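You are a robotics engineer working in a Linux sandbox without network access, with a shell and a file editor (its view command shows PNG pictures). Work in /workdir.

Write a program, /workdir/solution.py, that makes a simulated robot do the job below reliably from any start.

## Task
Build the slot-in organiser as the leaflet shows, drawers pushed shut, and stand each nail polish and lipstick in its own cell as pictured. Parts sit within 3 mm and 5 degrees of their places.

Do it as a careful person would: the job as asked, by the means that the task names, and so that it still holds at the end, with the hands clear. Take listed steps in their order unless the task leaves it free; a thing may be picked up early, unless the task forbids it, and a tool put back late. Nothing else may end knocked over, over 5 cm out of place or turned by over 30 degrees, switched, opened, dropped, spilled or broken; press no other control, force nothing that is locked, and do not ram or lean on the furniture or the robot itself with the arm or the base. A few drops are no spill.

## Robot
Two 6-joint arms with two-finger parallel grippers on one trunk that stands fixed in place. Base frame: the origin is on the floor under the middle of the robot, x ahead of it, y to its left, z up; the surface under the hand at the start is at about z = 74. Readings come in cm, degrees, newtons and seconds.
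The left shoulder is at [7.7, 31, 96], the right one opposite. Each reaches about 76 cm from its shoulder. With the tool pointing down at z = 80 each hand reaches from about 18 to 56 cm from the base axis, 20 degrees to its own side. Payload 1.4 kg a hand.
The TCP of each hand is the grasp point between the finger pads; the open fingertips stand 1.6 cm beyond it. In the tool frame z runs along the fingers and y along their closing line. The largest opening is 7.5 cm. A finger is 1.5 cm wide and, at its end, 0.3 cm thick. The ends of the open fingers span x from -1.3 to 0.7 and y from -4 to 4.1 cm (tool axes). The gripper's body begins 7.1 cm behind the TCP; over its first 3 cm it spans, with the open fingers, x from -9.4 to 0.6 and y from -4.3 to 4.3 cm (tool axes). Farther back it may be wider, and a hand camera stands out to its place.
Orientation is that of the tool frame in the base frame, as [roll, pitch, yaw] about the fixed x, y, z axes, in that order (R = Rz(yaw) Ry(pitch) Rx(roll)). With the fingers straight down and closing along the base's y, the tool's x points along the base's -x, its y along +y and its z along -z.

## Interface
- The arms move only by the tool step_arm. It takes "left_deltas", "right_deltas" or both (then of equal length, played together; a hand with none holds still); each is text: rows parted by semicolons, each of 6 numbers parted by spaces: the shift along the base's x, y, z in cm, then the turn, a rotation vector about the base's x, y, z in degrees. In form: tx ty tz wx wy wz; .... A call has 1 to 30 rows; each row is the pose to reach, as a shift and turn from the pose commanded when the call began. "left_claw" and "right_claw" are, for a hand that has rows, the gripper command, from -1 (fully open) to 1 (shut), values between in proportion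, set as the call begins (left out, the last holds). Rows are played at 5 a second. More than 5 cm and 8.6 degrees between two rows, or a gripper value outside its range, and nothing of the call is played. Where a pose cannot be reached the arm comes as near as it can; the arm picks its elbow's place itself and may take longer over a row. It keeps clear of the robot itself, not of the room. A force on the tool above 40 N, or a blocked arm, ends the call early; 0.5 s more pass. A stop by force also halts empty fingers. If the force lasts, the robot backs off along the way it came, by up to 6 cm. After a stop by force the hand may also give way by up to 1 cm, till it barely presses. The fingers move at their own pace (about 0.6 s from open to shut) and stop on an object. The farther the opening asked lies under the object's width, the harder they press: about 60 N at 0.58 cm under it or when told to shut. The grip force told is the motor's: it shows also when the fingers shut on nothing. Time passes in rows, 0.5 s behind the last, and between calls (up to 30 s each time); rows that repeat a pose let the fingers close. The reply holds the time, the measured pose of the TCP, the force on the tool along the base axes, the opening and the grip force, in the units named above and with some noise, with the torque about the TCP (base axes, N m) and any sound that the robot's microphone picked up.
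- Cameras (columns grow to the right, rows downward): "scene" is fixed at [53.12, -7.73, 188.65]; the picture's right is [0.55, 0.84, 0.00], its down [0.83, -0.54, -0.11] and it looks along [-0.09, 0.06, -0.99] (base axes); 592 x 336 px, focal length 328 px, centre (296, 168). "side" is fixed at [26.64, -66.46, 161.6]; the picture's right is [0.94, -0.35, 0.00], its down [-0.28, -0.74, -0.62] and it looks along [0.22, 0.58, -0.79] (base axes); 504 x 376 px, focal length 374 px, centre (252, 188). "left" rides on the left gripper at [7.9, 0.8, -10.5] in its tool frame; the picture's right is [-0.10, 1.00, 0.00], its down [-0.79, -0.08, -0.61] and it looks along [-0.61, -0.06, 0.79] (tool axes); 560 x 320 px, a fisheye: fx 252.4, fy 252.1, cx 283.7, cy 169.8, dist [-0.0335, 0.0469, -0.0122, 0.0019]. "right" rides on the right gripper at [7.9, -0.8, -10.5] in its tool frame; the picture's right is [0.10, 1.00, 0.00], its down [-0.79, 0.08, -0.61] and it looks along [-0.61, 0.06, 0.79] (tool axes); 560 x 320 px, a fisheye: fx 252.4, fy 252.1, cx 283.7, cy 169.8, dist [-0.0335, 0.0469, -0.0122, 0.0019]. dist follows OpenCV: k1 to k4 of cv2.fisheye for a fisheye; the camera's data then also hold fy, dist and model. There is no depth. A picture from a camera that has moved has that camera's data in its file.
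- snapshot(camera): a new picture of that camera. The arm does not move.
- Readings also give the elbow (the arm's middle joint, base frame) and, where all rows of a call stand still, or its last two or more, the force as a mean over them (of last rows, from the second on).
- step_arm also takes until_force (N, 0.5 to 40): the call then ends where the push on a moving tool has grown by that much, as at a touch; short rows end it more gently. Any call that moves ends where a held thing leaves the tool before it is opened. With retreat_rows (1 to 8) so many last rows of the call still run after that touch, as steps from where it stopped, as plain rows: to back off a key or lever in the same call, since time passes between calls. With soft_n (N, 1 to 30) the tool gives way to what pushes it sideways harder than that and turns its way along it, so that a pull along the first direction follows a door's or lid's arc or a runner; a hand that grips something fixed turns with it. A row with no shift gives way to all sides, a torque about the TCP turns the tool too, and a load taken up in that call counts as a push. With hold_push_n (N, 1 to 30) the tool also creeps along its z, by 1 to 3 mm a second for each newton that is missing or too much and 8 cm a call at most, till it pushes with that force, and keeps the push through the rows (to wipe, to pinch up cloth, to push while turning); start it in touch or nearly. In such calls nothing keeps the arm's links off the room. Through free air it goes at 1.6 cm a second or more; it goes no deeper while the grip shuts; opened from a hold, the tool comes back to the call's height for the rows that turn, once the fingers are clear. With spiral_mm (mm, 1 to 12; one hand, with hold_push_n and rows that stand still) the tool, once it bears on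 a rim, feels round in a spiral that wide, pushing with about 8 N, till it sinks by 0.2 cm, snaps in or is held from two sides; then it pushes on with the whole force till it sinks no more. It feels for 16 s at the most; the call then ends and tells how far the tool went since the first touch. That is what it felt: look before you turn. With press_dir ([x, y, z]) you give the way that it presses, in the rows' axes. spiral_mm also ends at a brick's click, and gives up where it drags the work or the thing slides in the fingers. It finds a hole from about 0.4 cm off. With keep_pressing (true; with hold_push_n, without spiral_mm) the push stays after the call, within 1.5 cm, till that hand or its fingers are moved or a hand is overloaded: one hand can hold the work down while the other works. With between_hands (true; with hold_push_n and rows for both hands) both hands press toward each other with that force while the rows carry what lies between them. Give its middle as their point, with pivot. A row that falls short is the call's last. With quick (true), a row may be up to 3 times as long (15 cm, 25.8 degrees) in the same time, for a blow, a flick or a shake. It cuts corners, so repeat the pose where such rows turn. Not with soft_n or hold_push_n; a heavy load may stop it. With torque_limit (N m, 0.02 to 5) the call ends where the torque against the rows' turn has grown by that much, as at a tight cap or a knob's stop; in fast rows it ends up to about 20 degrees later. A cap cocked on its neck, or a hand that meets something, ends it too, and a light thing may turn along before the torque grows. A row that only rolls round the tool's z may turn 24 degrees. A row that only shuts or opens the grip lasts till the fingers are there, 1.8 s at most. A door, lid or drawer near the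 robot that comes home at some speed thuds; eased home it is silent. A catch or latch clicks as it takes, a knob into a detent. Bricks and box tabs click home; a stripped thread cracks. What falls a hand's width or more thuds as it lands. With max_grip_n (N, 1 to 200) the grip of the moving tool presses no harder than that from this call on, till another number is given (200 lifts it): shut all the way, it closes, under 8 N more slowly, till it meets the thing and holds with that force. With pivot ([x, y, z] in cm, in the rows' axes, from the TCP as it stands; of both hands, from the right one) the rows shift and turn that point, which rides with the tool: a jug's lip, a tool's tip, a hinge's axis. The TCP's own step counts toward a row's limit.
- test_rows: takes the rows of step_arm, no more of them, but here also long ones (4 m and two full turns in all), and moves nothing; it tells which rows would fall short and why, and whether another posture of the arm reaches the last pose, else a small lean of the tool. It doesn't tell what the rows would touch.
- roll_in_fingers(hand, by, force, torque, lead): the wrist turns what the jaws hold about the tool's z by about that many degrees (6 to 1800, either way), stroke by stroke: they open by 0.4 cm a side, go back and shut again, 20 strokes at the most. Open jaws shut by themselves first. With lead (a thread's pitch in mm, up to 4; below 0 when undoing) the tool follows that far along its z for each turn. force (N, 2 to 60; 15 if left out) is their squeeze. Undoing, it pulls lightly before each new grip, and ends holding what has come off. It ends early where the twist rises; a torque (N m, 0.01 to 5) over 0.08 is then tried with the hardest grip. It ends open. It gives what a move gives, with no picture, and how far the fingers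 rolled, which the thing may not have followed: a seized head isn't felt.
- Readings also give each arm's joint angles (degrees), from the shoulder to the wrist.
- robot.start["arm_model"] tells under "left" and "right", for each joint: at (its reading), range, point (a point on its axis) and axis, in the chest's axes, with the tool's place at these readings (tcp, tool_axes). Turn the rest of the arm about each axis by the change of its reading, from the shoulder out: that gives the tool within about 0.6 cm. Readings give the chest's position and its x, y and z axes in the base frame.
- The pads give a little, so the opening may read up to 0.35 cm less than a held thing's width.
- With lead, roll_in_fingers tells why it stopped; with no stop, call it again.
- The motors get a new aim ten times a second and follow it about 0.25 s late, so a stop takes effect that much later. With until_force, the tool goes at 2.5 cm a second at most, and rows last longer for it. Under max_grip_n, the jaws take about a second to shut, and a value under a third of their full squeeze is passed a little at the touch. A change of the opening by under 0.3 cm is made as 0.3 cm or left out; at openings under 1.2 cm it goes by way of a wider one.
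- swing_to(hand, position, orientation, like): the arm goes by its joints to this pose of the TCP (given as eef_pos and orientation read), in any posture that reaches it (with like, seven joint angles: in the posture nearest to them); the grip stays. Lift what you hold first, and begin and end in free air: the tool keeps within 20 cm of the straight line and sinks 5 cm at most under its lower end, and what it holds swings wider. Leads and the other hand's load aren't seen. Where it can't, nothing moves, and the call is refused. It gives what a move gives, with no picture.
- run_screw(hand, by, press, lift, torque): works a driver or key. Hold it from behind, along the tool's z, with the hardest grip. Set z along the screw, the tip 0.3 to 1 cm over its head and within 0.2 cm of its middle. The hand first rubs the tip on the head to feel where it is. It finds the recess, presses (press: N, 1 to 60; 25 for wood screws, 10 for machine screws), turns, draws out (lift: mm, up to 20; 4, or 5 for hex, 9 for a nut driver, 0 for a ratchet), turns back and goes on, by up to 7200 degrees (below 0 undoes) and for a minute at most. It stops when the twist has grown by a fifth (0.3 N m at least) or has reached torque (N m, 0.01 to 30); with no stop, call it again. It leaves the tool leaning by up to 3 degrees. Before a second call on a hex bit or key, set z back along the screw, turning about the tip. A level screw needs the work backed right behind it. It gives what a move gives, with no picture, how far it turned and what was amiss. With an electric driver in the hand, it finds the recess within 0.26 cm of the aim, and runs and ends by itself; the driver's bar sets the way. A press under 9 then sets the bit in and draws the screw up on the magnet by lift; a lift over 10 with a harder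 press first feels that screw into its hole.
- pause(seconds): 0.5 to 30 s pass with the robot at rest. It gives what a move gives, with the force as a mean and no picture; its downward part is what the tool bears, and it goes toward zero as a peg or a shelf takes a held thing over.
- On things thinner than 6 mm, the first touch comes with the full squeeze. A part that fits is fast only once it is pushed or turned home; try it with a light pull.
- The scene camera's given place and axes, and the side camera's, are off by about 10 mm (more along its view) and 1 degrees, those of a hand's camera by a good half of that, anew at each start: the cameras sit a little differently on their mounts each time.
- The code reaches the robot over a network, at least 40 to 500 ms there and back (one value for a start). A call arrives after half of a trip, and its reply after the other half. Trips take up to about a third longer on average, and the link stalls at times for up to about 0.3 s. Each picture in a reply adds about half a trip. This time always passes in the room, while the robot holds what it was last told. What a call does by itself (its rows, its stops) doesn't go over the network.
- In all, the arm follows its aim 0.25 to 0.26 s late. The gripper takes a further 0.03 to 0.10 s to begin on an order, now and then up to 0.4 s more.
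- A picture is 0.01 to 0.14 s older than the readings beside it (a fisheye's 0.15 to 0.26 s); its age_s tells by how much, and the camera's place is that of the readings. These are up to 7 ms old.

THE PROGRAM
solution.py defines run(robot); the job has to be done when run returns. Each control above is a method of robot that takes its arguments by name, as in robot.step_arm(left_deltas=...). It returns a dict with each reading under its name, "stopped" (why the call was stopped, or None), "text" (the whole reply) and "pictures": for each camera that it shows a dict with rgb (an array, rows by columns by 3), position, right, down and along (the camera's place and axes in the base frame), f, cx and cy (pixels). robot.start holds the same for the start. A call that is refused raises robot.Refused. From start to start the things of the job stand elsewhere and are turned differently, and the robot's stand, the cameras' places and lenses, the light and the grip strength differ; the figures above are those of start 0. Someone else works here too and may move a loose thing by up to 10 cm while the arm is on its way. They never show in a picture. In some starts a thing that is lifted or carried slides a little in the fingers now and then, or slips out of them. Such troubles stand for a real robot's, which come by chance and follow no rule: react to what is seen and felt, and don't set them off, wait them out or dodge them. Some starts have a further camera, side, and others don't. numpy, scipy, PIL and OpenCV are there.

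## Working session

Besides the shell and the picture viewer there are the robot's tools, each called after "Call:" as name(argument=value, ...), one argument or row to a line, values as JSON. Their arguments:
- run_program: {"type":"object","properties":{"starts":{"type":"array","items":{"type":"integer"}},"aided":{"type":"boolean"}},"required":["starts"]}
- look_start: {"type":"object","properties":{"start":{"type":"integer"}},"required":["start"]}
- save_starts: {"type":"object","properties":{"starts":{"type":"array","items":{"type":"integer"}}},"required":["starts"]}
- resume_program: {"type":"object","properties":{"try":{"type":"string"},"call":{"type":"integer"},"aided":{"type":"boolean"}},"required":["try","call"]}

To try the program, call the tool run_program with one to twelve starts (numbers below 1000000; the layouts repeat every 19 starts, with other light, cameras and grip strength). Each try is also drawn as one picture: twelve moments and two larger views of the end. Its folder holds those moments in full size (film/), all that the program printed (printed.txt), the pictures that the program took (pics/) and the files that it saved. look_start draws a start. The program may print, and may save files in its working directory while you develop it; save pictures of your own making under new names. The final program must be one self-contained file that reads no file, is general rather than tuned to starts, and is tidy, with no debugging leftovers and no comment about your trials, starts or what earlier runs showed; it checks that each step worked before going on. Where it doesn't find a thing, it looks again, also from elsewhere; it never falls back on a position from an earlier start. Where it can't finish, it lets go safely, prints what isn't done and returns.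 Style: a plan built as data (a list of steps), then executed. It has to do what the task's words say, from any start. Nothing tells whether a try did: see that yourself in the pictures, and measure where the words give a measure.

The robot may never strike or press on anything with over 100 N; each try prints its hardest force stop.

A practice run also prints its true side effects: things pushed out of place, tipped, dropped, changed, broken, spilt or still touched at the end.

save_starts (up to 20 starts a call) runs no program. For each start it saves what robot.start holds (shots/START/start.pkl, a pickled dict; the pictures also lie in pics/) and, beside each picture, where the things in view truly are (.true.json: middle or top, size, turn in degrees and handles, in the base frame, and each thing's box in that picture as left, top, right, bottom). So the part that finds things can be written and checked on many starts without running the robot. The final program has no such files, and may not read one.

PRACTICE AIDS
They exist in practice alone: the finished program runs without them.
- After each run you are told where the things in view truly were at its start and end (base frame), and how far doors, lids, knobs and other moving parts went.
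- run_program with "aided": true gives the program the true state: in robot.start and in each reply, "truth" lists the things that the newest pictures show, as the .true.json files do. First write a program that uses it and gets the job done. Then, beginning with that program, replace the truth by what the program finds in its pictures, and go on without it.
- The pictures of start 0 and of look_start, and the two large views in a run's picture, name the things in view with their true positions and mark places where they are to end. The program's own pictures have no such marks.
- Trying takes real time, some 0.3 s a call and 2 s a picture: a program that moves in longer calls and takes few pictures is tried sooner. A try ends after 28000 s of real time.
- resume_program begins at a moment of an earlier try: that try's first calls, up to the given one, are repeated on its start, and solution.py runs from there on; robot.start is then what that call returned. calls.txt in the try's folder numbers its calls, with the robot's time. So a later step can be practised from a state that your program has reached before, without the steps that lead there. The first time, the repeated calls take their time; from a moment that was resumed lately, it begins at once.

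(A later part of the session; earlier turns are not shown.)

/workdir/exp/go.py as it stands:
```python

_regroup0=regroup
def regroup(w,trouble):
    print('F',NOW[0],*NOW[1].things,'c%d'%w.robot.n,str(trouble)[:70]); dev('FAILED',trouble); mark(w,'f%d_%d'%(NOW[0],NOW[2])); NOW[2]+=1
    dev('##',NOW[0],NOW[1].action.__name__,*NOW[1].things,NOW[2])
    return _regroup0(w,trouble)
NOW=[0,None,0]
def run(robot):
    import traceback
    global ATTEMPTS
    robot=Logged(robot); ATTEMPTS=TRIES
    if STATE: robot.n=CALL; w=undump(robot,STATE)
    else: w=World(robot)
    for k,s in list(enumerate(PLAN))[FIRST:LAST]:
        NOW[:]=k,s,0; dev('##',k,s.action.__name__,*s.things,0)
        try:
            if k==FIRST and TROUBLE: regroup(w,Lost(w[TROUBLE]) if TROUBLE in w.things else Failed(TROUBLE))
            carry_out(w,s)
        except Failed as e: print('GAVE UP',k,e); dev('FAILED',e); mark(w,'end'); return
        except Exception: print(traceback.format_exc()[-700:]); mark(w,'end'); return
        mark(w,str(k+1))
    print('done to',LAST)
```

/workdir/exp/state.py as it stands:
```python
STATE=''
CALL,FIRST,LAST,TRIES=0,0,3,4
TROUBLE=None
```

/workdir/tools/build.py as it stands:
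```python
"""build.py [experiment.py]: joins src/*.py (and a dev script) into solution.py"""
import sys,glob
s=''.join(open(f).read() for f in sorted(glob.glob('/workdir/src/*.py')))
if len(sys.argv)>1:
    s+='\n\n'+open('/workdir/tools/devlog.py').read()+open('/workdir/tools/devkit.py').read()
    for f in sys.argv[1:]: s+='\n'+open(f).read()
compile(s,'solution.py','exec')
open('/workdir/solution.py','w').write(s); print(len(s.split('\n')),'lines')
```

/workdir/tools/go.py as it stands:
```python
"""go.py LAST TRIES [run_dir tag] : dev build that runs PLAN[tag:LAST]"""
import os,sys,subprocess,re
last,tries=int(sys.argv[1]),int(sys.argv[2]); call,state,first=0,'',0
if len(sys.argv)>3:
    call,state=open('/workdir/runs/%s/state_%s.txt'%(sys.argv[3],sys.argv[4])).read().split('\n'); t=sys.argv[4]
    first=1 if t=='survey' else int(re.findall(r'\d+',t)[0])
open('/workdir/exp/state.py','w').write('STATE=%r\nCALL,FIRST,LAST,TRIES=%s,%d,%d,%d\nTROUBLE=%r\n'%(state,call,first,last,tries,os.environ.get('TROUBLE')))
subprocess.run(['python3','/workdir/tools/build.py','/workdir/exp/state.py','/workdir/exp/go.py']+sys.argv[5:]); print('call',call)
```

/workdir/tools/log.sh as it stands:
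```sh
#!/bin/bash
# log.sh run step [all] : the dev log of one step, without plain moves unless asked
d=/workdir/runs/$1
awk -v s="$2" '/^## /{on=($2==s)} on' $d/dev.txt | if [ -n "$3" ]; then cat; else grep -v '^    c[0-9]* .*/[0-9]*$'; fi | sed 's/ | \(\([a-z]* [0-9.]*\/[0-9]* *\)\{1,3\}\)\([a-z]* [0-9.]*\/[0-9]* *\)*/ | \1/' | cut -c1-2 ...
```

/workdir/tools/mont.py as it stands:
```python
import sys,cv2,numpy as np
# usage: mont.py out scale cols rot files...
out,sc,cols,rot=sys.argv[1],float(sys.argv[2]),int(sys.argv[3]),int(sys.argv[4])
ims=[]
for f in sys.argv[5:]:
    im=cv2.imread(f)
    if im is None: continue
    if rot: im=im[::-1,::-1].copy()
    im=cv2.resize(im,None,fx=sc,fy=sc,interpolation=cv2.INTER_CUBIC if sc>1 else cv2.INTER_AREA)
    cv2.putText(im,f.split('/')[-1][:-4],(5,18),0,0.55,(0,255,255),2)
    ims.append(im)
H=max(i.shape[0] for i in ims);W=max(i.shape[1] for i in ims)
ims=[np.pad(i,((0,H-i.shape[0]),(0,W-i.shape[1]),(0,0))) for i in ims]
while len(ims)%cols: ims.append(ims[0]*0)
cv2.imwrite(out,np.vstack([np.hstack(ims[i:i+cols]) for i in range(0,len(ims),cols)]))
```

```bash
cd /workdir; tools/log.sh 025_start18 2 all | grep -v truth | cut -c1-150; tools/log.sh 025_start14 2 all | grep -v truth | cut -c1-130| head -42
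```

```text
## 2 set_base base 0
    c15 t47 r n13 at[52.4 -14.0 81.7] off[-0.16 0.05 -0.06 -0.3 0.4 0.0] F[-1 -1 -1] w7.49/0
  L16 0.3s r[-0.16 0.32 0.26 0.0 0.4 -0.4] | bas 0.97/306 yelpol 0.78/90
    c17 t49 r n4 at[52.5 -13.9 81.6] off[-0.10 0.16 -0.16 0.1 0.1 0.3] F[1 1 1] w2.39/0
    c18 t52 r n9 at[53.0 -13.8 78.2] off[0.09 0.22 0.17 0.2 -0.2 0.4] F[-1 -0 -0] w2.39/0
  L19 0.3s r[-0.15 0.06 -0.02 -0.1 0.0 -0.1] | bas 0.94/275 yelpol 0.78/105
    c20 t54 r n8 at[53.0 -14.1 76.0] off[-0.11 -0.06 -0.04 0.3 0.2 -0.0] F[-1 -1 2] w2.39/0
    c21 t56 r n4 at[53.2 -14.1 76.0] off[0.08 -0.02 -0.02 0.3 -0.2 -0.1] F[-1 0 2] w1.77/52
    c22 t60 r n17 at[52.5 -14.9 76.1] off[-2.09 0.09 0.05 -0.5 4.5 -1.3] F[-2 -1 4] w1.74/52
    c23 t61 r n3 at[52.5 -15.0 76.1] off[-0.08 -0.06 -0.01 -0.1 0.1 -0.1] F[-5 -1 -1] w1.74/52
    c24 t62 r n2 at[52.4 -15.0 76.2] off[-0.12 -0.03 0.16 0.2 0.1 -0.1] F[0 -0 1] w2.42/0
    c25 t65 r n10 at[52.6 -15.5 81.4] off[-0.16 -0.06 -0.32 -0.2 0.2 -0.2] F[0 -1 -1] w2.42/0
  L26 0.3s r[-0.07 0.14 0.08 0.0 0.1 -0.8] | bas 0.97/261 yelpol 0.66/84 tra 0.87/22 
    c27 t77 r n30 at[48.6 -8.8 82.1] off[0.10 0.00 0.06 0.2 -0.4 -0.0] F[-0 0 0] w2.42/0
    c28 t78 r n1 at[48.6 -8.8 82.1] off[0.10 0.00 0.06 0.2 -0.4 -0.0] F[-0 -0 -0] w2.42/0
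  L29 0.3s r[-0.17 0.13 0.19 0.2 0.0 0.1] | bas 0.99/266 yelpol 0.61/70 tra 1.00/19
    c30 t81 r n9 at[48.6 -9.1 78.4] off[0.06 -0.02 0.19 0.0 -0.1 0.0] F[-0 0 0] w2.42/0
  L31 0.2s r[0.14 -0.00 -0.03 -0.1 0.0 -0.1] | bas 0.97/251 yelpol 0.61/82 tra 0.96/13
    c32 t83 r n8 at[48.7 -9.7 76.4] off[-0.11 -0.12 0.06 0.0 0.1 0.2] F[1 0 3] w2.42/0
    c33 t85 r n4 at[48.9 -9.6 76.4] off[0.08 -0.01 0.09 0.2 -0.3 0.0] F[-2 1 2] w1.74/52
    c34 t91 r n30 at[48.3 -6.9 76.3] off[1.33 -4.61 -0.13 -2.4 1.3 -46.5] F[2 0 2] w1.74/52
    c35 t95 r n16 at[46.0 -2.4 76.3] off[-0.98 -0.10 -0.14 -0.6 2.1 -1.1] F[0 -1 2] w1.74/53
    c36 t96 r n3 at[46.0 -2.5 76.2] off[0.06 -0.09 -0.05 0.1 -0.1 -0.2] F[-4 -3 -0] w1.74/51
    c37 t98 r n2 at[46.1 -2.4 76.3] off[0.15 -0.04 0.01 0.1 -0.5 -0.2] F[1 -0 2] w2.42/0
    c38 t100 r n10 at[46.0 -3.2 81.3] off[-0.11 -0.07 -0.41 -0.3 0.4 -0.1] F[0 -0 -1] w2.42/0
  L39 0.2s r[-0.07 0.17 0.02 0.3 0.1 -0.1] | bas 0.99/242 rac 0.98/26
== 3 call 39 cpu 28
## 2 set_base base 0
    c21 t67 l n30 at[49.5 7.2 87.5] off[0.09 0.03 0.05 0.0 -0.1 0.2] F[-0 1 -0] w7.49/0
  L22 0.3s l[-0.46 0.21 0.54 -0.2 -0.6 0.2] | pinlip 0.86/48 rac 0.62/44 redlip 0.71/44 
    c23 t69 l n4 at[49.5 7.2 87.4] off[0.13 0.01 -0.00 0.2 0.0 0.0] F[-0 1 1] w4.00/0
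    c24 t71 l n9 at[49.5 8.0 83.6] off[-0.15 0.08 -0.35 0.3 0.2 -0.2] F[-1 0 0] w4.00/0
  L25 0.3s l[-0.16 -0.01 0.02 -0.0 0.1 0.2] | pinlip 0.82/64 rac 0.64/51 redlip 0.78/54 
    c26 t74 l n10 at[50.0 8.1 81.3] off[0.16 -0.03 0.32 0.1 -0.2 -0.3] F[0 0 0] w4.00/0
    c27 t76 l n4 at[50.0 8.1 81.2] off[0.16 -0.00 0.22 0.2 -0.3 -0.3] F[-2 0 1] w2.11/50
    c28 t78 l n9 at[50.0 8.2 82.9] off[0.01 0.05 -0.09 0.2 0.2 -0.1] F[-0 0 -1] w2.11/50
    c29 t85 l n30 at[43.7 38.5 94.7] off[1.83 -7.43 11.38 -1.7 0.7 -51.6] F[0 -0 -2] w2.11/50
    c30 t89 l n16 at[42.0 46.0 83.4] off[0.14 0.08 0.11 -0.2 -0.2 0.1] F[-0 0 -0] w2.11/50
  L31 0.1s l[0.00 0.00 0.00 -0.0 0.0 0.0] | pinlip 0.99/49  grip[-0.04 -0.03 -0.06 -0.2 -0.6 0.0]
    c32 t91 l n5 at[41.8 45.9 81.8] off[-0.01 -0.10 0.02 -0.1 0.0 0.1] F[0 -0 -0] w2.11/50
    c33 t92 l n5 at[41.8 45.9 81.1] off[-0.08 -0.11 -0.23 -0.1 0.3 -0.0] F[0 1 -0] w2.11/50
    c34 t94 l n3 at[41.8 45.7 81.1] off[0.03 -0.19 -0.04 -0.1 0.1 -0.1] F[-3 -1 0] w2.11/50
    c35 t95 l n2 at[41.8 45.8 81.0] off[0.03 -0.10 -0.07 -0.1 0.1 0.0] F[-0 1 -0] w3.41/0
    c36 t97 l n9 at[41.8 45.8 85.0] off[0.03 -0.09 -0.04 -0.1 0.3 0.0] F[-0 -0 -1] w3.41/0
  L37 0.1s l[-0.21 0.07 -0.25 0.7 1.5 0.0] | pinlip 0.97/57
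    c38 t103 r n26 at[48.4 -2.0 82.6] off[-0.11 -0.06 0.15 -0.3 -0.0 -0.2] F[-1 -1 -1] w7.49/0
  L39 0.4s r[-0.80 -0.48 -0.04 1.2 -0.4 -0.2] | bas 0.94/342 redlip 0.81/27 rac 0.91/50 
    c40 t105 r n4 at[48.4 -1.9 82.2] off[-0.08 -0.05 -0.25 -0.3 0.1 -0.1] F[1 1 -0] w2.44/0
    c41 t108 r n10 at[47.9 -1.7 78.4] off[-0.10 0.05 0.05 -0.2 0.1 -0.1] F[-0 -1 1] w2.44/0
  L42 0.2s r[-0.01 0.01 0.02 0.2 -0.0 -0.0] | bas 0.90/337 rac 0.94/44 rigdiv 0.77/27
    c43 t110 r n8 at[48.1 -1.8 76.6] off[-0.22 -0.10 0.11 -0.3 0.1 -0.1] F[-1 -1 3] w2.44/0
    c44 t112 r n4 at[48.1 -1.9 76.6] off[-0.14 -0.18 0.10 -0.3 0.3 -0.3] F[-1 -0 2] w1.43/50
    c45 t117 r n22 at[34.8 6.0 76.8] off[0.37 -0.12 0.26 0.1 -0.7 0.5] F[3 -0 2] w1.43/50
    c46 t118 r n3 at[34.9 5.8 76.8] off[0.17 -0.12 0.01 -0.2 -0.3 -0.1] F[-1 -1 -2] w1.43/50
    c47 t120 r n2 at[34.9 6.0 76.9] off[0.17 0.02 0.09 0.1 -0.4 -0.2] F[0 0 -0] w2.42/0
    c48 t122 r n10 at[34.2 5.9 82.2] off[-0.01 -0.09 -0.19 -0.3 0.4 0.2] F[0 0 -0] w2.42/0
  L49 0.4s r[-0.14 -0.17 0.27 0.2 -0.1 0.0] | bas 0.93/327 rac 0.80/38 yelpol 0.76/39 
== 3 call 49 cpu 28
```

```bash
cd /workdir; python3 tools/go.py 99 7; rm -rf /tmp/src_026; cp -r src /tmp/src_026
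```

```text
2692 lines
call 0
```

Call:
run_program(
  starts=[12,13,14,15,16,18,2,4,5,6,7,9],
  aided=true,
)

```text
start 12: the program ran to its end; ended at 888 s after 437 calls; force stops 0; side effects: none; picture: runs/026_start12/film.png
truly, at the start (base frame, cm): organiser base middle [59.9, 2.2, 75.0], turned -108.0 degrees; back panel middle [71.2, 30.9, 77.5], turned -91.0 degrees; side panel middle [66.8, 37.2, 77.5], turned -91.0 degrees; side panel middle [66.7, 24.6, 77.5], turned -91.0 degrees; small drawer middle [42.4, -8.6, 76.2], turned -95.0 degrees; small drawer middle [52.8, -37.9, 76.7], turned -88.0 degrees; top deck middle [65.5, -31.5, 76.2], turned -88.0 degrees; long divider middle [62.4, 31.0, 76.0], turned -91.0 degrees; short divider middle [58.2, 37.0, 76.0], turned -91.0 degrees; short divider middle [58.1, 25.0, 76.0], turned -91.0 degrees; short divider middle [54.0, 31.1, 76.0], turned -91.0 degrees; teal nail polish middle [49.9, -30.2, 78.5], turned 164.0 degrees; yellow nail polish middle [43.8, -23.4, 78.5], turned -88.0 degrees; blue nail polish middle [44.3, -40.8, 78.5], turned -88.0 degrees; green nail polish middle [55.0, -29.5, 78.5], turned -172.0 degrees; red lipstick middle [54.9, 39.5, 78.2], turned 22.0 degrees
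truly, at the end (base frame, cm): organiser base middle [43.7, 1.4, 75.0], turned -91.0 degrees; back panel middle [47.4, 1.4, 77.8], turned -91.0 degrees; side panel middle [44.0, 10.3, 77.8], turned -1.0 degrees; side panel middle [43.6, -7.4, 77.8], turned -1.0 degrees; small drawer middle [42.3, 5.9, 77.8], turned -91.0 degrees; small drawer middle [42.1, -2.9, 77.8], turned -91.0 degrees; top deck middle [43.7, 1.5, 81.9], turned -91.0 degrees; long divider middle [43.7, 1.5, 82.7], turned 89.0 degrees; short divider middle [43.8, 5.9, 82.7], turned -1.0 degrees; short divider middle [43.6, -2.9, 82.7], turned -1.0 degrees; short divider middle [43.6, 1.5, 82.7], turned 179.0 degrees; teal nail polish middle [49.9, -30.2, 78.5], turned 164.0 degrees; yellow nail polish middle [43.8, -23.4, 78.5], turned -88.0 degrees; blue nail polish middle [44.3, -40.8, 78.5], turned -88.0 degrees; green nail polish middle [55.0, -29.5, 78.5], turned -172.0 degrees; red lipstick middle [41.4, 38.8, 78.2], turned 23.0 degrees
F 5 left side c128 stopped in row 5 (left hand): the held thing left the tool; the comman
F 16 rack c437 the rack cannot be dragged to its place
F 16 rack c437 the rack cannot be dragged to its place
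F 16 rack c437 the rack cannot be dragged to its place
F 16 rack c437 the rack cannot be dragged to its place
F 16 rack c437 the rack cannot be dragged to its place
F 16 rack c437 the rack cannot be dragged to its place
GAVE UP 16 the rack cannot be dragged to its place

start 13: the program ran to its end; ended at 255 s after 112 calls; force stops 0; side effects: none; picture: runs/026_start13/film.png
truly, at the start (base frame, cm): organiser base middle [49.7, -21.5, 75.0], turned -28.0 degrees; back panel middle [68.7, 16.5, 77.5], turned -90.0 degrees; side panel middle [64.3, 22.8, 77.5], turned -90.0 degrees; side panel middle [64.3, 10.2, 77.5], turned -90.0 degrees; small drawer middle [55.2, -42.5, 76.7], turned -95.0 degrees; small drawer middle [54.1, -54.5, 76.7], turned -95.0 degrees; top deck middle [67.4, -49.6, 76.2], turned -95.0 degrees; long divider middle [59.9, 16.5, 76.0], turned -90.0 degrees; short divider middle [55.7, 22.5, 76.0], turned -90.0 degrees; short divider middle [55.7, 10.5, 76.0], turned -90.0 degrees; short divider middle [51.5, 16.5, 76.0], turned -90.0 degrees; teal nail polish middle [45.9, -50.6, 78.5], turned -95.0 degrees; yellow nail polish middle [47.9, -37.4, 78.5], turned -7.0 degrees; blue nail polish middle [41.6, -39.6, 78.0], turned -33.0 degrees; green nail polish middle [46.4, -44.8, 78.5], turned -95.0 degrees; red lipstick middle [45.3, 19.4, 78.2], turned -90.0 degrees
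truly, at the end (base frame, cm): organiser base middle [46.9, -12.5, 75.0], turned -117.0 degrees; back panel middle [54.0, 16.4, 77.5], turned -89.0 degrees; side panel middle [49.6, 22.6, 77.5], turned -89.0 degrees; side panel middle [49.9, 10.1, 77.5], turned -89.0 degrees; small drawer middle [55.2, -42.5, 76.7], turned -95.0 degrees; small drawer middle [54.1, -54.5, 76.7], turned -95.0 degrees; top deck middle [67.4, -49.6, 76.2], turned -95.0 degrees; long divider middle [45.6, 16.3, 76.0], turned -89.0 degrees; short divider middle [41.3, 22.2, 76.0], turned -89.0 degrees; short divider middle [41.5, 10.2, 76.0], turned -89.0 degrees; short divider middle [37.2, 16.1, 76.0], turned -89.0 degrees; teal nail polish middle [45.9, -50.6, 78.5], turned -95.0 degrees; yellow nail polish middle [47.9, -37.4, 78.5], turned -7.0 degrees; blue nail polish middle [41.6, -39.6, 78.0], turned -33.0 degrees; green nail polish middle [46.4, -44.8, 78.5], turned -95.0 degrees; red lipstick middle [30.9, 18.8, 78.2], turned -89.0 degrees
F 4 back panel c109 the back panel is not where it was
F 4 back panel c112 the back panel cannot be carried to its place
F 4 back panel c112 the back panel cannot be carried to its place
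F 4 back panel c112 the back panel cannot be carried to its place
F 4 back panel c112 the back panel cannot be carried to its place
F 4 back panel c112 the back panel cannot be carried to its place
GAVE UP 4 the back panel cannot be carried to its place

start 14: the program ran to its end; ended at 621 s after 274 calls; force stops 0; side effects: org deck is still touched; picture: runs/026_start14/film.png
truly, at the start (base frame, cm): organiser base middle [55.4, -10.1, 75.0], turned -65.0 degrees; back panel middle [63.7, 21.5, 77.5], turned -90.0 degrees; side panel middle [59.3, 27.8, 77.5], turned -90.0 degrees; side panel middle [59.3, 15.2, 77.5], turned -90.0 degrees; small drawer middle [48.9, -38.5, 76.7], turned -88.0 degrees; small drawer middle [49.9, -52.8, 76.7], turned 7.0 degrees; top deck middle [62.0, -44.0, 76.2], turned -88.0 degrees; long divider middle [54.9, 21.5, 76.0], turned -90.0 degrees; short divider middle [50.7, 27.5, 76.0], turned -90.0 degrees; short divider middle [50.7, 15.5, 76.0], turned -90.0 degrees; short divider middle [46.5, 21.5, 76.0], turned -90.0 degrees; teal nail polish middle [40.7, -47.7, 78.5], turned -88.0 degrees; yellow nail polish middle [38.0, -22.7, 78.0], turned -136.0 degrees; blue nail polish middle [34.2, -54.9, 78.0], turned 162.0 degrees; green nail polish middle [35.1, -43.5, 78.0], turned 132.0 degrees; red lipstick middle [54.8, 7.2, 77.7], turned -21.0 degrees
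truly, at the end (base frame, cm): organiser base middle [39.5, -4.3, 75.0], turned -89.0 degrees; back panel middle [43.2, -4.3, 77.8], turned 91.0 degrees; side panel middle [39.5, 4.6, 77.8], turned 1.0 degrees; side panel middle [39.8, -13.2, 77.8], turned 1.0 degrees; small drawer middle [48.9, -38.5, 76.7], turned -88.0 degrees; small drawer middle [49.9, -52.8, 76.7], turned 7.0 degrees; top deck middle [39.1, -4.7, 84.3], turned -89.0 degrees; long divider middle [49.6, 21.7, 76.0], turned -90.0 degrees; short divider middle [45.4, 27.6, 76.0], turned -90.0 degrees; short divider middle [45.4, 15.7, 76.0], turned -90.0 degrees; short divider middle [41.2, 21.6, 76.0], turned -90.0 degrees; teal nail polish middle [40.7, -47.7, 78.5], turned -88.0 degrees; yellow nail polish middle [38.0, -22.7, 78.0], turned -136.0 degrees; blue nail polish middle [34.2, -54.9, 78.0], turned 162.0 degrees; green nail polish middle [35.1, -43.5, 78.0], turned 132.0 degrees; red lipstick middle [51.3, 1.9, 77.7], turned -21.0 degrees
F 2 base c38 the base is not where it was
F 3 rack c66 the red lipstick is not where it was
F 3 rack c85 the red lipstick is not where it was
F 4 back panel c102 the back panel is not where it was
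F 7 deck c218 the base is not where it was
F 7 deck c225 the base is not where it was
F 7 deck c237 the base is not where it was
F 7 deck c244 the base is not where it was
F 7 deck c252 the base is not where it was
F 7 deck c259 the base is not where it was
GAVE UP 7 the base is not where it was

start 15: the program ran to its end; ended at 1652 s after 808 calls; force stops 0; side effects: none; picture: runs/026_start15/film.png
truly, at the start (base frame, cm): organiser base middle [53.4, -21.4, 75.0], turned -74.0 degrees; back panel middle [58.7, 11.5, 77.5], turned -90.0 degrees; side panel middle [54.3, 17.8, 77.5], turned -90.0 degrees; side panel middle [54.3, 5.2, 77.5], turned -90.0 degrees; small drawer middle [33.3, -27.6, 76.2], turned 57.0 degrees; small drawer middle [43.1, -57.3, 76.7], turned -89.0 degrees; top deck middle [55.8, -51.2, 76.2], turned -89.0 degrees; long divider middle [49.9, 11.5, 76.0], turned -90.0 degrees; short divider middle [45.7, 17.5, 76.0], turned -90.0 degrees; short divider middle [45.7, 5.5, 76.0], turned -90.0 degrees; short divider middle [41.5, 11.5, 76.0], turned -90.0 degrees; teal nail polish middle [39.3, -49.7, 78.5], turned 159.0 degrees; yellow nail polish middle [36.4, -40.6, 78.5], turned -77.0 degrees; blue nail polish middle [41.2, -65.9, 78.0], turned 30.0 degrees; green nail polish middle [34.4, -48.5, 78.5], turned -89.0 degrees; red lipstick middle [40.7, 19.0, 78.2], turned -54.0 degrees
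truly, at the end (base frame, cm): organiser base middle [38.4, -16.5, 75.0], turned -133.0 degrees; back panel middle [41.1, -19.1, 77.8], turned -133.0 degrees; side panel middle [44.6, -10.1, 77.8], turned -43.0 degrees; side panel middle [32.4, -23.1, 77.8], turned -43.0 degrees; small drawer middle [34.3, -18.6, 77.8], turned -133.0 degrees; small drawer middle [40.3, -12.3, 77.8], turned -133.0 degrees; top deck middle [38.4, -16.5, 81.9], turned -133.0 degrees; long divider middle [38.3, -16.6, 82.7], turned -133.0 degrees; short divider middle [41.4, -13.3, 82.7], turned 137.0 degrees; short divider middle [35.4, -19.8, 82.7], turned 137.0 degrees; short divider middle [38.4, -16.6, 82.7], turned 137.0 degrees; teal nail polish middle [43.9, -13.1, 85.2], turned -79.0 degrees; yellow nail polish middle [41.3, -16.6, 85.2], turned 151.0 degrees; blue nail polish middle [38.2, -20.0, 85.2], turned 93.0 degrees; green nail polish middle [35.5, -22.5, 85.2], turned 78.0 degrees; red lipstick middle [41.3, -10.0, 84.9], turned -141.0 degrees
F 2 base c34 the fingers did not shut on the second drawer
F 2 base c52 the fingers did not shut on the second drawer
F 2 base c70 the fingers did not shut on the second drawer
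F 2 base c88 the fingers did not shut on the second drawer
F 2 base c104 the second drawer is just out of reach
F 7 deck c309 the base is not where it was
done to 99

start 16: the program ran to its end; ended at 406 s after 178 calls; force stops 0; side effects: none; picture: runs/026_start16/film.png
truly, at the start (base frame, cm): organiser base middle [53.5, -10.2, 75.0], turned -134.0 degrees; back panel middle [63.7, 21.5, 77.5], turned -90.0 degrees; side panel middle [59.3, 27.8, 77.5], turned -90.0 degrees; side panel middle [59.3, 15.2, 77.5], turned -90.0 degrees; small drawer middle [47.7, -35.5, 76.7], turned -90.0 degrees; small drawer middle [47.7, -47.5, 76.7], turned -90.0 degrees; top deck middle [60.5, -41.5, 76.2], turned -90.0 degrees; long divider middle [54.9, 21.5, 76.0], turned -90.0 degrees; short divider middle [50.7, 27.5, 76.0], turned -90.0 degrees; short divider middle [50.7, 15.5, 76.0], turned -90.0 degrees; short divider middle [46.5, 21.5, 76.0], turned -90.0 degrees; teal nail polish middle [39.1, -44.4, 78.5], turned -90.0 degrees; yellow nail polish middle [37.8, -21.6, 78.0], turned 47.0 degrees; blue nail polish middle [40.5, -56.3, 78.0], turned 30.0 degrees; green nail polish middle [39.1, -38.6, 78.5], turned -90.0 degrees; red lipstick middle [34.2, 35.8, 77.7], turned -49.0 degrees
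truly, at the end (base frame, cm): organiser base middle [39.7, -4.3, 75.0], turned -91.0 degrees; back panel middle [63.7, 21.5, 77.5], turned -90.0 degrees; side panel middle [59.3, 27.8, 77.5], turned -90.0 degrees; side panel middle [59.3, 15.2, 77.5], turned -90.0 degrees; small drawer middle [47.7, -35.5, 76.7], turned -90.0 degrees; small drawer middle [47.7, -47.5, 76.7], turned -90.0 degrees; top deck middle [60.5, -41.5, 76.2], turned -90.0 degrees; long divider middle [54.9, 21.5, 76.0], turned -90.0 degrees; short divider middle [50.7, 27.5, 76.0], turned -90.0 degrees; short divider middle [50.7, 15.5, 76.0], turned -90.0 degrees; short divider middle [46.5, 21.5, 76.0], turned -90.0 degrees; teal nail polish middle [39.1, -44.4, 78.5], turned -90.0 degrees; yellow nail polish middle [38.0, -23.5, 78.0], turned -163.0 degrees; blue nail polish middle [40.5, -56.3, 78.0], turned 30.0 degrees; green nail polish middle [39.1, -38.6, 78.5], turned -90.0 degrees; red lipstick middle [34.8, 16.1, 85.1], turned -125.0 degrees
F 3 rack c68 stopped in row 30 (left hand): the arm was blocked; the commanded pose
F 3 rack c88 the fingers did not shut on the orange lipstick
F 3 rack c106 the fingers did not shut on the orange lipstick
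F 3 rack c124 the fingers did not shut on the orange lipstick
F 3 rack c142 the fingers did not shut on the orange lipstick
F 3 rack c160 the fingers did not shut on the orange lipstick
GAVE UP 3 the fingers did not shut on the orange lipstick

start 18: the program ran to its end; ended at 1312 s after 661 calls; force stops 0; side effects: none; picture: runs/026_start18/film.png
truly, at the start (base frame, cm): organiser base middle [58.8, -7.8, 75.0], turned 84.0 degrees; back panel middle [70.5, 24.6, 77.5], turned -92.0 degrees; side panel middle [66.3, 31.0, 77.5], turned -92.0 degrees; side panel middle [66.0, 18.4, 77.5], turned -92.0 degrees; small drawer middle [54.5, -32.1, 76.7], turned -96.0 degrees; small drawer middle [53.2, -44.1, 76.7], turned -96.0 degrees; top deck middle [66.6, -39.4, 76.2], turned -96.0 degrees; long divider middle [61.7, 24.9, 76.0], turned -92.0 degrees; short divider middle [57.7, 31.0, 76.0], turned -92.0 degrees; short divider middle [57.4, 19.0, 76.0], turned -92.0 degrees; short divider middle [53.3, 25.1, 76.0], turned -92.0 degrees; teal nail polish middle [45.0, -40.1, 78.5], turned -96.0 degrees; yellow nail polish middle [43.7, -20.4, 78.0], turned 81.0 degrees; blue nail polish middle [44.4, -45.9, 78.5], turned -96.0 degrees; green nail polish middle [45.6, -34.3, 78.5], turned -96.0 degrees; red lipstick middle [39.3, 25.4, 77.7], turned -140.0 degrees
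truly, at the end (base frame, cm): organiser base middle [40.9, -0.8, 75.0], turned -92.0 degrees; back panel middle [44.6, -0.8, 77.8], turned -92.0 degrees; side panel middle [41.2, 8.2, 77.8], turned -2.0 degrees; side panel middle [40.8, -9.6, 77.8], turned -2.0 degrees; small drawer middle [39.2, -5.1, 77.8], turned -92.0 degrees; small drawer middle [39.5, 3.6, 77.8], turned -92.0 degrees; top deck middle [40.9, -0.7, 81.9], turned -91.0 degrees; long divider middle [40.9, -0.7, 82.7], turned -91.0 degrees; short divider middle [41.0, 3.7, 82.7], turned 179.0 degrees; short divider middle [40.8, -5.1, 82.7], turned -1.0 degrees; short divider middle [40.9, -0.7, 82.7], turned -1.0 degrees; teal nail polish middle [42.9, 5.4, 85.2], turned 38.0 degrees; yellow nail polish middle [42.9, 1.0, 85.2], turned 79.0 degrees; blue nail polish middle [42.8, -3.4, 85.2], turned -51.0 degrees; green nail polish middle [42.6, -7.7, 85.2], turned 98.0 degrees; red lipstick middle [39.1, 6.0, 84.9], turned 24.0 degrees
done to 99

start 2: the program ran to its end; ended at 1310 s after 664 calls; force stops 0; side effects: none; picture: runs/026_start2/film.png
truly, at the start (base frame, cm): organiser base middle [58.3, -0.3, 75.0], turned -169.0 degrees; back panel middle [68.7, 29.4, 77.5], turned -92.0 degrees; side panel middle [64.6, 35.9, 77.5], turned -92.0 degrees; side panel middle [64.0, 23.3, 77.5], turned -92.0 degrees; small drawer middle [54.9, -23.3, 76.7], turned -90.0 degrees; small drawer middle [54.9, -35.3, 76.7], turned -90.0 degrees; top deck middle [67.7, -29.3, 76.2], turned -90.0 degrees; long divider middle [59.9, 29.8, 76.0], turned -92.0 degrees; short divider middle [56.0, 36.0, 76.0], turned -92.0 degrees; short divider middle [55.5, 24.0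, 76.0], turned -92.0 degrees; short divider middle [51.5, 30.1, 76.0], turned -92.0 degrees; teal nail polish middle [46.3, -32.3, 78.5], turned -90.0 degrees; yellow nail polish middle [46.3, -20.7, 78.5], turned -90.0 degrees; blue nail polish middle [41.4, -42.1, 78.0], turned 54.0 degrees; green nail polish middle [41.1, -28.2, 78.0], turned 155.0 degrees; red lipstick middle [54.1, 44.4, 77.7], turned 72.0 degrees
truly, at the end (base frame, cm): organiser base middle [42.7, 1.9, 75.0], turned -93.0 degrees; back panel middle [46.4, 1.7, 77.8], turned 87.0 degrees; side panel middle [43.3, 10.8, 77.8], turned -3.0 degrees; side panel middle [42.3, -6.9, 77.8], turned -3.0 degrees; small drawer middle [40.9, -2.4, 77.8], turned -93.0 degrees; small drawer middle [41.4, 6.4, 77.8], turned -93.0 degrees; top deck middle [42.7, 2.0, 81.9], turned -93.0 degrees; long divider middle [42.7, 2.0, 82.7], turned 87.0 degrees; short divider middle [42.9, 6.4, 82.7], turned 177.0 degrees; short divider middle [42.5, -2.4, 82.7], turned -3.0 degrees; short divider middle [42.7, 2.0, 82.7], turned 177.0 degrees; teal nail polish middle [44.7, 8.0, 85.2], turned -16.0 degrees; yellow nail polish middle [44.5, 3.6, 85.2], turned 88.0 degrees; blue nail polish middle [44.7, -0.7, 85.2], turned 81.0 degrees; green nail polish middle [44.3, -5.1, 85.2], turned 167.0 degrees; red lipstick middle [41.0, 8.6, 84.9], turned -50.0 degrees
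done to 99

start 4: the program ran to its end; ended at 1689 s after 710 calls; force stops 0; side effects: none; picture: runs/026_start4/film.png
truly, at the start (base frame, cm): organiser base middle [61.0, -3.2, 75.0], turned -118.0 degrees; back panel middle [68.7, 26.5, 77.5], turned -90.0 degrees; side panel middle [64.3, 32.8, 77.5], turned -90.0 degrees; side panel middle [64.3, 20.2, 77.5], turned -90.0 degrees; small drawer middle [42.3, -15.7, 76.2], turned -175.0 degrees; small drawer middle [54.8, -42.1, 76.7], turned -90.0 degrees; top deck middle [67.6, -36.1, 76.2], turned -90.0 degrees; long divider middle [59.9, 26.5, 76.0], turned -90.0 degrees; short divider middle [55.7, 32.5, 76.0], turned -90.0 degrees; short divider middle [55.7, 20.5, 76.0], turned -90.0 degrees; short divider middle [51.5, 26.5, 76.0], turned -90.0 degrees; teal nail polish middle [59.3, -50.9, 78.0], turned -52.0 degrees; yellow nail polish middle [46.2, -27.4, 78.5], turned -90.0 degrees; blue nail polish middle [39.0, -29.4, 78.0], turned -100.0 degrees; green nail polish middle [52.2, -34.1, 78.5], turned -20.0 degrees; red lipstick middle [48.7, 29.8, 78.2], turned 93.0 degrees
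truly, at the end (base frame, cm): organiser base middle [43.1, 0.1, 75.0], turned -90.0 degrees; back panel middle [46.7, 0.1, 77.8], turned -90.0 degrees; side panel middle [43.2, 9.0, 77.8], turned 0.0 degrees; side panel middle [43.1, -8.8, 77.8], turned 0.0 degrees; small drawer middle [41.5, -4.3, 77.8], turned -90.0 degrees; small drawer middle [41.6, 4.5, 77.8], turned -90.0 degrees; top deck middle [43.0, 0.1, 81.9], turned -90.0 degrees; long divider middle [43.0, 0.1, 82.7], turned -90.0 degrees; short divider middle [43.0, 4.5, 82.7], turned 180.0 degrees; short divider middle [43.0, -4.3, 82.7], turned 0.0 degrees; short divider middle [43.0, 0.1, 82.7], turned 0.0 degrees; teal nail polish middle [44.9, 6.3, 85.2], turned 9.0 degrees; yellow nail polish middle [45.3, 2.1, 85.2], turned 90.0 degrees; blue nail polish middle [45.0, -2.6, 85.2], turned 3.0 degrees; green nail polish middle [45.2, -6.8, 85.2], turned 9.0 degrees; red lipstick middle [40.9, 6.8, 84.9], turned 123.0 degrees
F 6 right side c157 the right side did not slip in
F 6 right side c175 the right side did not slip in
F 7 deck c214 the base is not where it was
F 7 deck c221 the base is not where it was
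F 7 deck c227 the base is not where it was
done to 99

start 5: the program ran to its end; ended at 267 s after 124 calls; force stops 0; side effects: none; picture: runs/026_start5/film.png
truly, at the start (base frame, cm): organiser base middle [52.6, -8.7, 75.0], turned 80.0 degrees; back panel middle [63.7, 26.5, 77.5], turned -90.0 degrees; side panel middle [59.3, 32.8, 77.5], turned -90.0 degrees; side panel middle [59.3, 20.2, 77.5], turned -90.0 degrees; small drawer middle [49.2, -33.0, 76.7], turned -93.0 degrees; small drawer middle [49.2, -44.5, 76.7], turned 8.0 degrees; top deck middle [61.6, -39.7, 76.2], turned -93.0 degrees; long divider middle [54.9, 26.5, 76.0], turned -90.0 degrees; short divider middle [50.7, 32.5, 76.0], turned -90.0 degrees; short divider middle [50.7, 20.5, 76.0], turned -90.0 degrees; short divider middle [46.5, 26.5, 76.0], turned -90.0 degrees; teal nail polish middle [35.5, -29.2, 78.0], turned 152.0 degrees; yellow nail polish middle [40.7, -29.8, 78.5], turned -93.0 degrees; blue nail polish middle [40.0, -48.8, 78.5], turned -153.0 degrees; green nail polish middle [40.4, -35.6, 78.5], turned -93.0 degrees; red lipstick middle [37.9, 31.9, 78.2], turned -134.0 degrees
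truly, at the end (base frame, cm): organiser base middle [42.0, -2.5, 75.0], turned -57.0 degrees; back panel middle [45.1, -0.5, 77.8], turned -57.0 degrees; side panel middle [37.2, 5.1, 77.8], turned 33.0 degrees; side panel middle [54.8, 20.4, 77.5], turned -91.0 degrees; small drawer middle [49.2, -33.0, 76.7], turned -93.0 degrees; small drawer middle [49.2, -44.5, 76.7], turned 8.0 degrees; top deck middle [61.6, -39.7, 76.2], turned -93.0 degrees; long divider middle [50.7, 26.7, 76.0], turned -91.0 degrees; short divider middle [46.5, 32.8, 76.0], turned -91.0 degrees; short divider middle [46.4, 20.8, 76.0], turned -91.0 degrees; short divider middle [42.3, 26.8, 76.0], turned -91.0 degrees; teal nail polish middle [35.5, -29.2, 78.0], turned 152.0 degrees; yellow nail polish middle [40.7, -29.8, 78.5], turned -93.0 degrees; blue nail polish middle [40.0, -48.8, 78.5], turned -153.0 degrees; green nail polish middle [40.4, -35.6, 78.5], turned -93.0 degrees; red lipstick middle [33.7, 32.3, 78.2], turned -134.0 degrees
F 6 right side c124 the right side cannot be carried to its place
F 6 right side c124 the right side cannot be carried to its place
F 6 right side c124 the right side cannot be carried to its place
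F 6 right side c124 the right side cannot be carried to its place
F 6 right side c124 the right side cannot be carried to its place
F 6 right side c124 the right side cannot be carried to its place
GAVE UP 6 the right side cannot be carried to its place

start 6: the program ran to its end; ended at 1671 s after 717 calls; force stops 0; side effects: none; picture: runs/026_start6/film.png
truly, at the start (base frame, cm): organiser base middle [59.4, -4.1, 75.0], turned 103.0 degrees; back panel middle [68.7, 26.5, 77.5], turned -90.0 degrees; side panel middle [64.3, 32.8, 77.5], turned -90.0 degrees; side panel middle [64.3, 20.2, 77.5], turned -90.0 degrees; small drawer middle [43.4, -11.6, 76.2], turned -46.0 degrees; small drawer middle [50.9, -44.7, 76.7], turned -99.0 degrees; top deck middle [64.5, -40.9, 76.2], turned -99.0 degrees; long divider middle [59.9, 26.5, 76.0], turned -90.0 degrees; short divider middle [55.7, 32.5, 76.0], turned -90.0 degrees; short divider middle [55.7, 20.5, 76.0], turned -90.0 degrees; short divider middle [51.5, 26.5, 76.0], turned -90.0 degrees; teal nail polish middle [47.9, -37.1, 78.5], turned -103.0 degrees; yellow nail polish middle [53.8, -32.7, 78.5], turned -177.0 degrees; blue nail polish middle [42.3, -44.0, 78.5], turned -84.0 degrees; green nail polish middle [42.6, -35.5, 78.5], turned 24.0 degrees; red lipstick middle [52.9, 18.7, 78.2], turned 174.0 degrees
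truly, at the end (base frame, cm): organiser base middle [40.9, -1.2, 75.0], turned -91.0 degrees; back panel middle [44.6, -1.2, 77.8], turned -91.0 degrees; side panel middle [41.2, 7.7, 77.8], turned -1.0 degrees; side panel middle [40.8, -10.1, 77.8], turned -1.0 degrees; small drawer middle [39.3, -5.5, 77.8], turned -91.0 degrees; small drawer middle [39.5, 3.3, 77.8], turned -91.0 degrees; top deck middle [40.9, -1.1, 81.9], turned -91.0 degrees; long divider middle [40.9, -1.1, 82.7], turned -91.0 degrees; short divider middle [41.0, 3.2, 82.7], turned 179.0 degrees; short divider middle [40.8, -5.5, 82.7], turned -1.0 degrees; short divider middle [40.9, -1.2, 82.7], turned -1.0 degrees; teal nail polish middle [43.0, 4.9, 85.2], turned -102.0 degrees; yellow nail polish middle [42.9, 0.6, 85.2], turned -146.0 degrees; blue nail polish middle [42.8, -3.8, 85.2], turned -53.0 degrees; green nail polish middle [42.7, -8.2, 85.2], turned -111.0 degrees; red lipstick middle [38.7, 5.2, 84.9], turned 146.0 degrees
F 7 deck c222 the deck is just out of reach
F 7 deck c238 the base is not where it was
F 17 teal polish c494 something is in the way of the right hand
done to 99

start 7: the program ran to its end; ended at 1660 s after 695 calls; force stops 0; side effects: none; picture: runs/026_start7/film.png
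truly, at the start (base frame, cm): organiser base middle [51.5, -13.1, 75.0], turned -31.0 degrees; back panel middle [68.6, 15.6, 77.5], turned -91.0 degrees; side panel middle [64.4, 22.0, 77.5], turned -91.0 degrees; side panel middle [64.0, 9.4, 77.5], turned -91.0 degrees; small drawer middle [54.0, -42.5, 76.7], turned -92.0 degrees; small drawer middle [53.6, -54.5, 76.7], turned -92.0 degrees; top deck middle [66.6, -48.9, 76.2], turned -92.0 degrees; long divider middle [59.8, 15.8, 76.0], turned -91.0 degrees; short divider middle [55.7, 21.9, 76.0], turned -91.0 degrees; short divider middle [55.4, 9.9, 76.0], turned -91.0 degrees; short divider middle [51.4, 16.1, 76.0], turned -91.0 degrees; teal nail polish middle [44.8, -53.6, 78.5], turned -95.0 degrees; yellow nail polish middle [42.5, -29.5, 78.0], turned 44.0 degrees; blue nail polish middle [39.9, -45.4, 78.0], turned -90.0 degrees; green nail polish middle [45.3, -45.4, 78.5], turned -92.0 degrees; red lipstick middle [52.4, 25.6, 78.2], turned 171.0 degrees
truly, at the end (base frame, cm): organiser base middle [45.7, -12.0, 75.0], turned -122.0 degrees; back panel middle [48.8, -14.0, 77.8], turned -122.0 degrees; side panel middle [50.5, -4.5, 77.8], turned -32.0 degrees; side panel middle [41.0, -19.6, 77.8], turned -32.0 degrees; small drawer middle [42.0, -14.9, 77.8], turned -122.0 degrees; small drawer middle [46.7, -7.4, 77.8], turned -122.0 degrees; top deck middle [45.6, -12.0, 81.9], turned -122.0 degrees; long divider middle [45.6, -12.0, 82.7], turned -122.0 degrees; short divider middle [48.0, -8.3, 82.7], turned 148.0 degrees; short divider middle [43.3, -15.8, 82.7], turned 148.0 degrees; short divider middle [45.6, -12.0, 82.7], turned 148.0 degrees; teal nail polish middle [50.5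, -7.8, 85.2], turned 8.0 degrees; yellow nail polish middle [48.3, -11.2, 85.2], turned -66.0 degrees; blue nail polish middle [46.1, -15.3, 85.2], turned -47.0 degrees; green nail polish middle [44.0, -18.9, 85.2], turned -63.0 degrees; red lipstick middle [47.4, -5.4, 84.9], turned 81.0 degrees
F 24 orange lipstick c670 the deck is not where it was
done to 99

start 9: the program ran to its end; ended at 1579 s after 671 calls; force stops 0; side effects: none; picture: runs/026_start9/film.png
truly, at the start (base frame, cm): organiser base middle [54.6, -2.6, 75.0], turned -101.0 degrees; back panel middle [63.7, 31.5, 77.5], turned -90.0 degrees; side panel middle [59.3, 37.8, 77.5], turned -90.0 degrees; side panel middle [59.3, 25.2, 77.5], turned -90.0 degrees; small drawer middle [37.9, -1.5, 76.2], turned -121.0 degrees; small drawer middle [48.9, -39.3, 76.7], turned -89.0 degrees; top deck middle [61.6, -33.1, 76.2], turned -89.0 degrees; long divider middle [54.9, 31.5, 76.0], turned -90.0 degrees; short divider middle [50.7, 37.5, 76.0], turned -90.0 degrees; short divider middle [50.7, 25.5, 76.0], turned -90.0 degrees; short divider middle [46.5, 31.5, 76.0], turned -90.0 degrees; teal nail polish middle [34.9, -31.7, 78.0], turned 80.0 degrees; yellow nail polish middle [47.7, -27.8, 78.5], turned 107.0 degrees; blue nail polish middle [39.7, -38.9, 78.5], turned -77.0 degrees; green nail polish middle [40.2, -30.5, 78.5], turned -89.0 degrees; red lipstick middle [38.4, 31.7, 78.2], turned 92.0 degrees
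truly, at the end (base frame, cm): organiser base middle [39.8, 3.6, 75.0], turned -90.0 degrees; back panel middle [43.5, 3.7, 77.8], turned -90.0 degrees; side panel middle [39.9, 12.5, 77.8], turned 0.0 degrees; side panel middle [40.0, -5.3, 77.8], turned 0.0 degrees; small drawer middle [38.3, 8.1, 77.8], turned -90.0 degrees; small drawer middle [38.3, -0.7, 77.8], turned -90.0 degrees; top deck middle [39.8, 3.7, 81.9], turned -90.0 degrees; long divider middle [39.8, 3.6, 82.7], turned 90.0 degrees; short divider middle [39.8, 8.0, 82.7], turned -180.0 degrees; short divider middle [39.8, -0.8, 82.7], turned 0.0 degrees; short divider middle [39.8, 3.6, 82.7], turned -180.0 degrees; teal nail polish middle [41.5, 9.8, 85.2], turned 96.0 degrees; yellow nail polish middle [41.6, 5.4, 85.2], turned -42.0 degrees; blue nail polish middle [41.9, 1.2, 85.2], turned -46.0 degrees; green nail polish middle [42.1, -3.2, 85.2], turned -74.0 degrees; red lipstick middle [37.7, 10.2, 84.9], turned 93.0 degrees
done to 99
```

```bash
cd /workdir; tools/log.sh 026_start14 7 | grep -v truth | cut -c1-190 | head -14; tools/log.sh 026_start4 7 | grep -v truth | cut -c1-190 | sed -n 4,8p; python3 tools/mont.py v/a.png 0.55 3 0 runs/026_start14/L0218.jpg runs/026_start4/L0214.jpg runs/026_start6/L0238.jpg
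```

```text
## 7 fit_in deck 0
  L202 0.3s r[0.48 -1.16 0.41 0.5 -1.3 -0.2] | dec 0.97/294 tra 0.91/45 secdra 0.94/42 
  L205 0.2s r[0.20 0.05 -0.05 0.1 0.1 0.1] | dec 0.90/287 tra 0.89/22 secdra 0.95/42 
  L215 0.5s r[0.20 0.29 -0.14 0.7 0.1 -0.9] l[0.45 -0.02 -1.71 -3.1 0.5 2.1] | dec 0.84/395 bas 0.69/70 bacpan 0.61/25 grip[-0.19 0.01 0.10 -0.1 0.2 0.3]
  L218 0.7s r[-0.12 0.13 -0.01 0.1 0.0 -0.2] l[0.03 -0.00 -0.08 -0.1 -0.1 -0.0] | dec 0.86/409 bas 0.62/64 bacpan 0.49/17 grip[-0.00 -0.00 0.00 -0.1 0.0 0.0]
  L218w 0.9s r[-0.25 0.19 -0.09 0.1 0.3 -0.1] l[0.13 -0.09 -0.23 -0.2 -0.3 0.0] | dec 0.86/408 bas 0.63/63 bacpan 0.49/17 grip[-0.00 -0.00 0.01 -0.1 0.0 0.0]
FAILED the base is not where it was
== f7_0 call 218 cpu 68
## 7 fit_in deck 1
  find base 1.05 [33.5 -8.8 74.0] yaw -5 tilt 0
  L220 0.2s l[0.01 0.01 0.03 0.3 -0.1 -0.0] | bas 0.86/89 bacpan 0.60/14 lefsid 0.21/56 
  L220w 0.3s l[-0.85 0.30 -0.99 2.6 4.0 0.2] | bas 0.85/90 bacpan 0.56/14 lefsid 0.44/54
  L220 0.1s l[0.04 -0.01 0.02 0.0 0.2 -0.0] | bas 0.38/11 bacpan 0.00/7 lefsid 0.00/16
  L220w 0.2s l[0.41 -0.13 0.19 -0.0 1.0 0.1] | bas 0.64/20 bacpan 0.00/8 lefsid 0.00/16
  L214 0.8s r[-1.12 0.70 1.15 -0.0 0.2 -0.6] l[-0.59 -0.82 -0.84 0.5 0.4 -1.9] | dec 0.87/369 bas 0.46/65 bacpan 0.35/15 grip[-0.37 -0.00 -0.11 -0.1 -0.2 -0.4]
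FAILED the base is not where it was
== f7_0 call 214 cpu 48
## 7 fit_in deck 1
  find base 1.12 [37.5 -3.8 74.0] yaw -5 tilt 0
```

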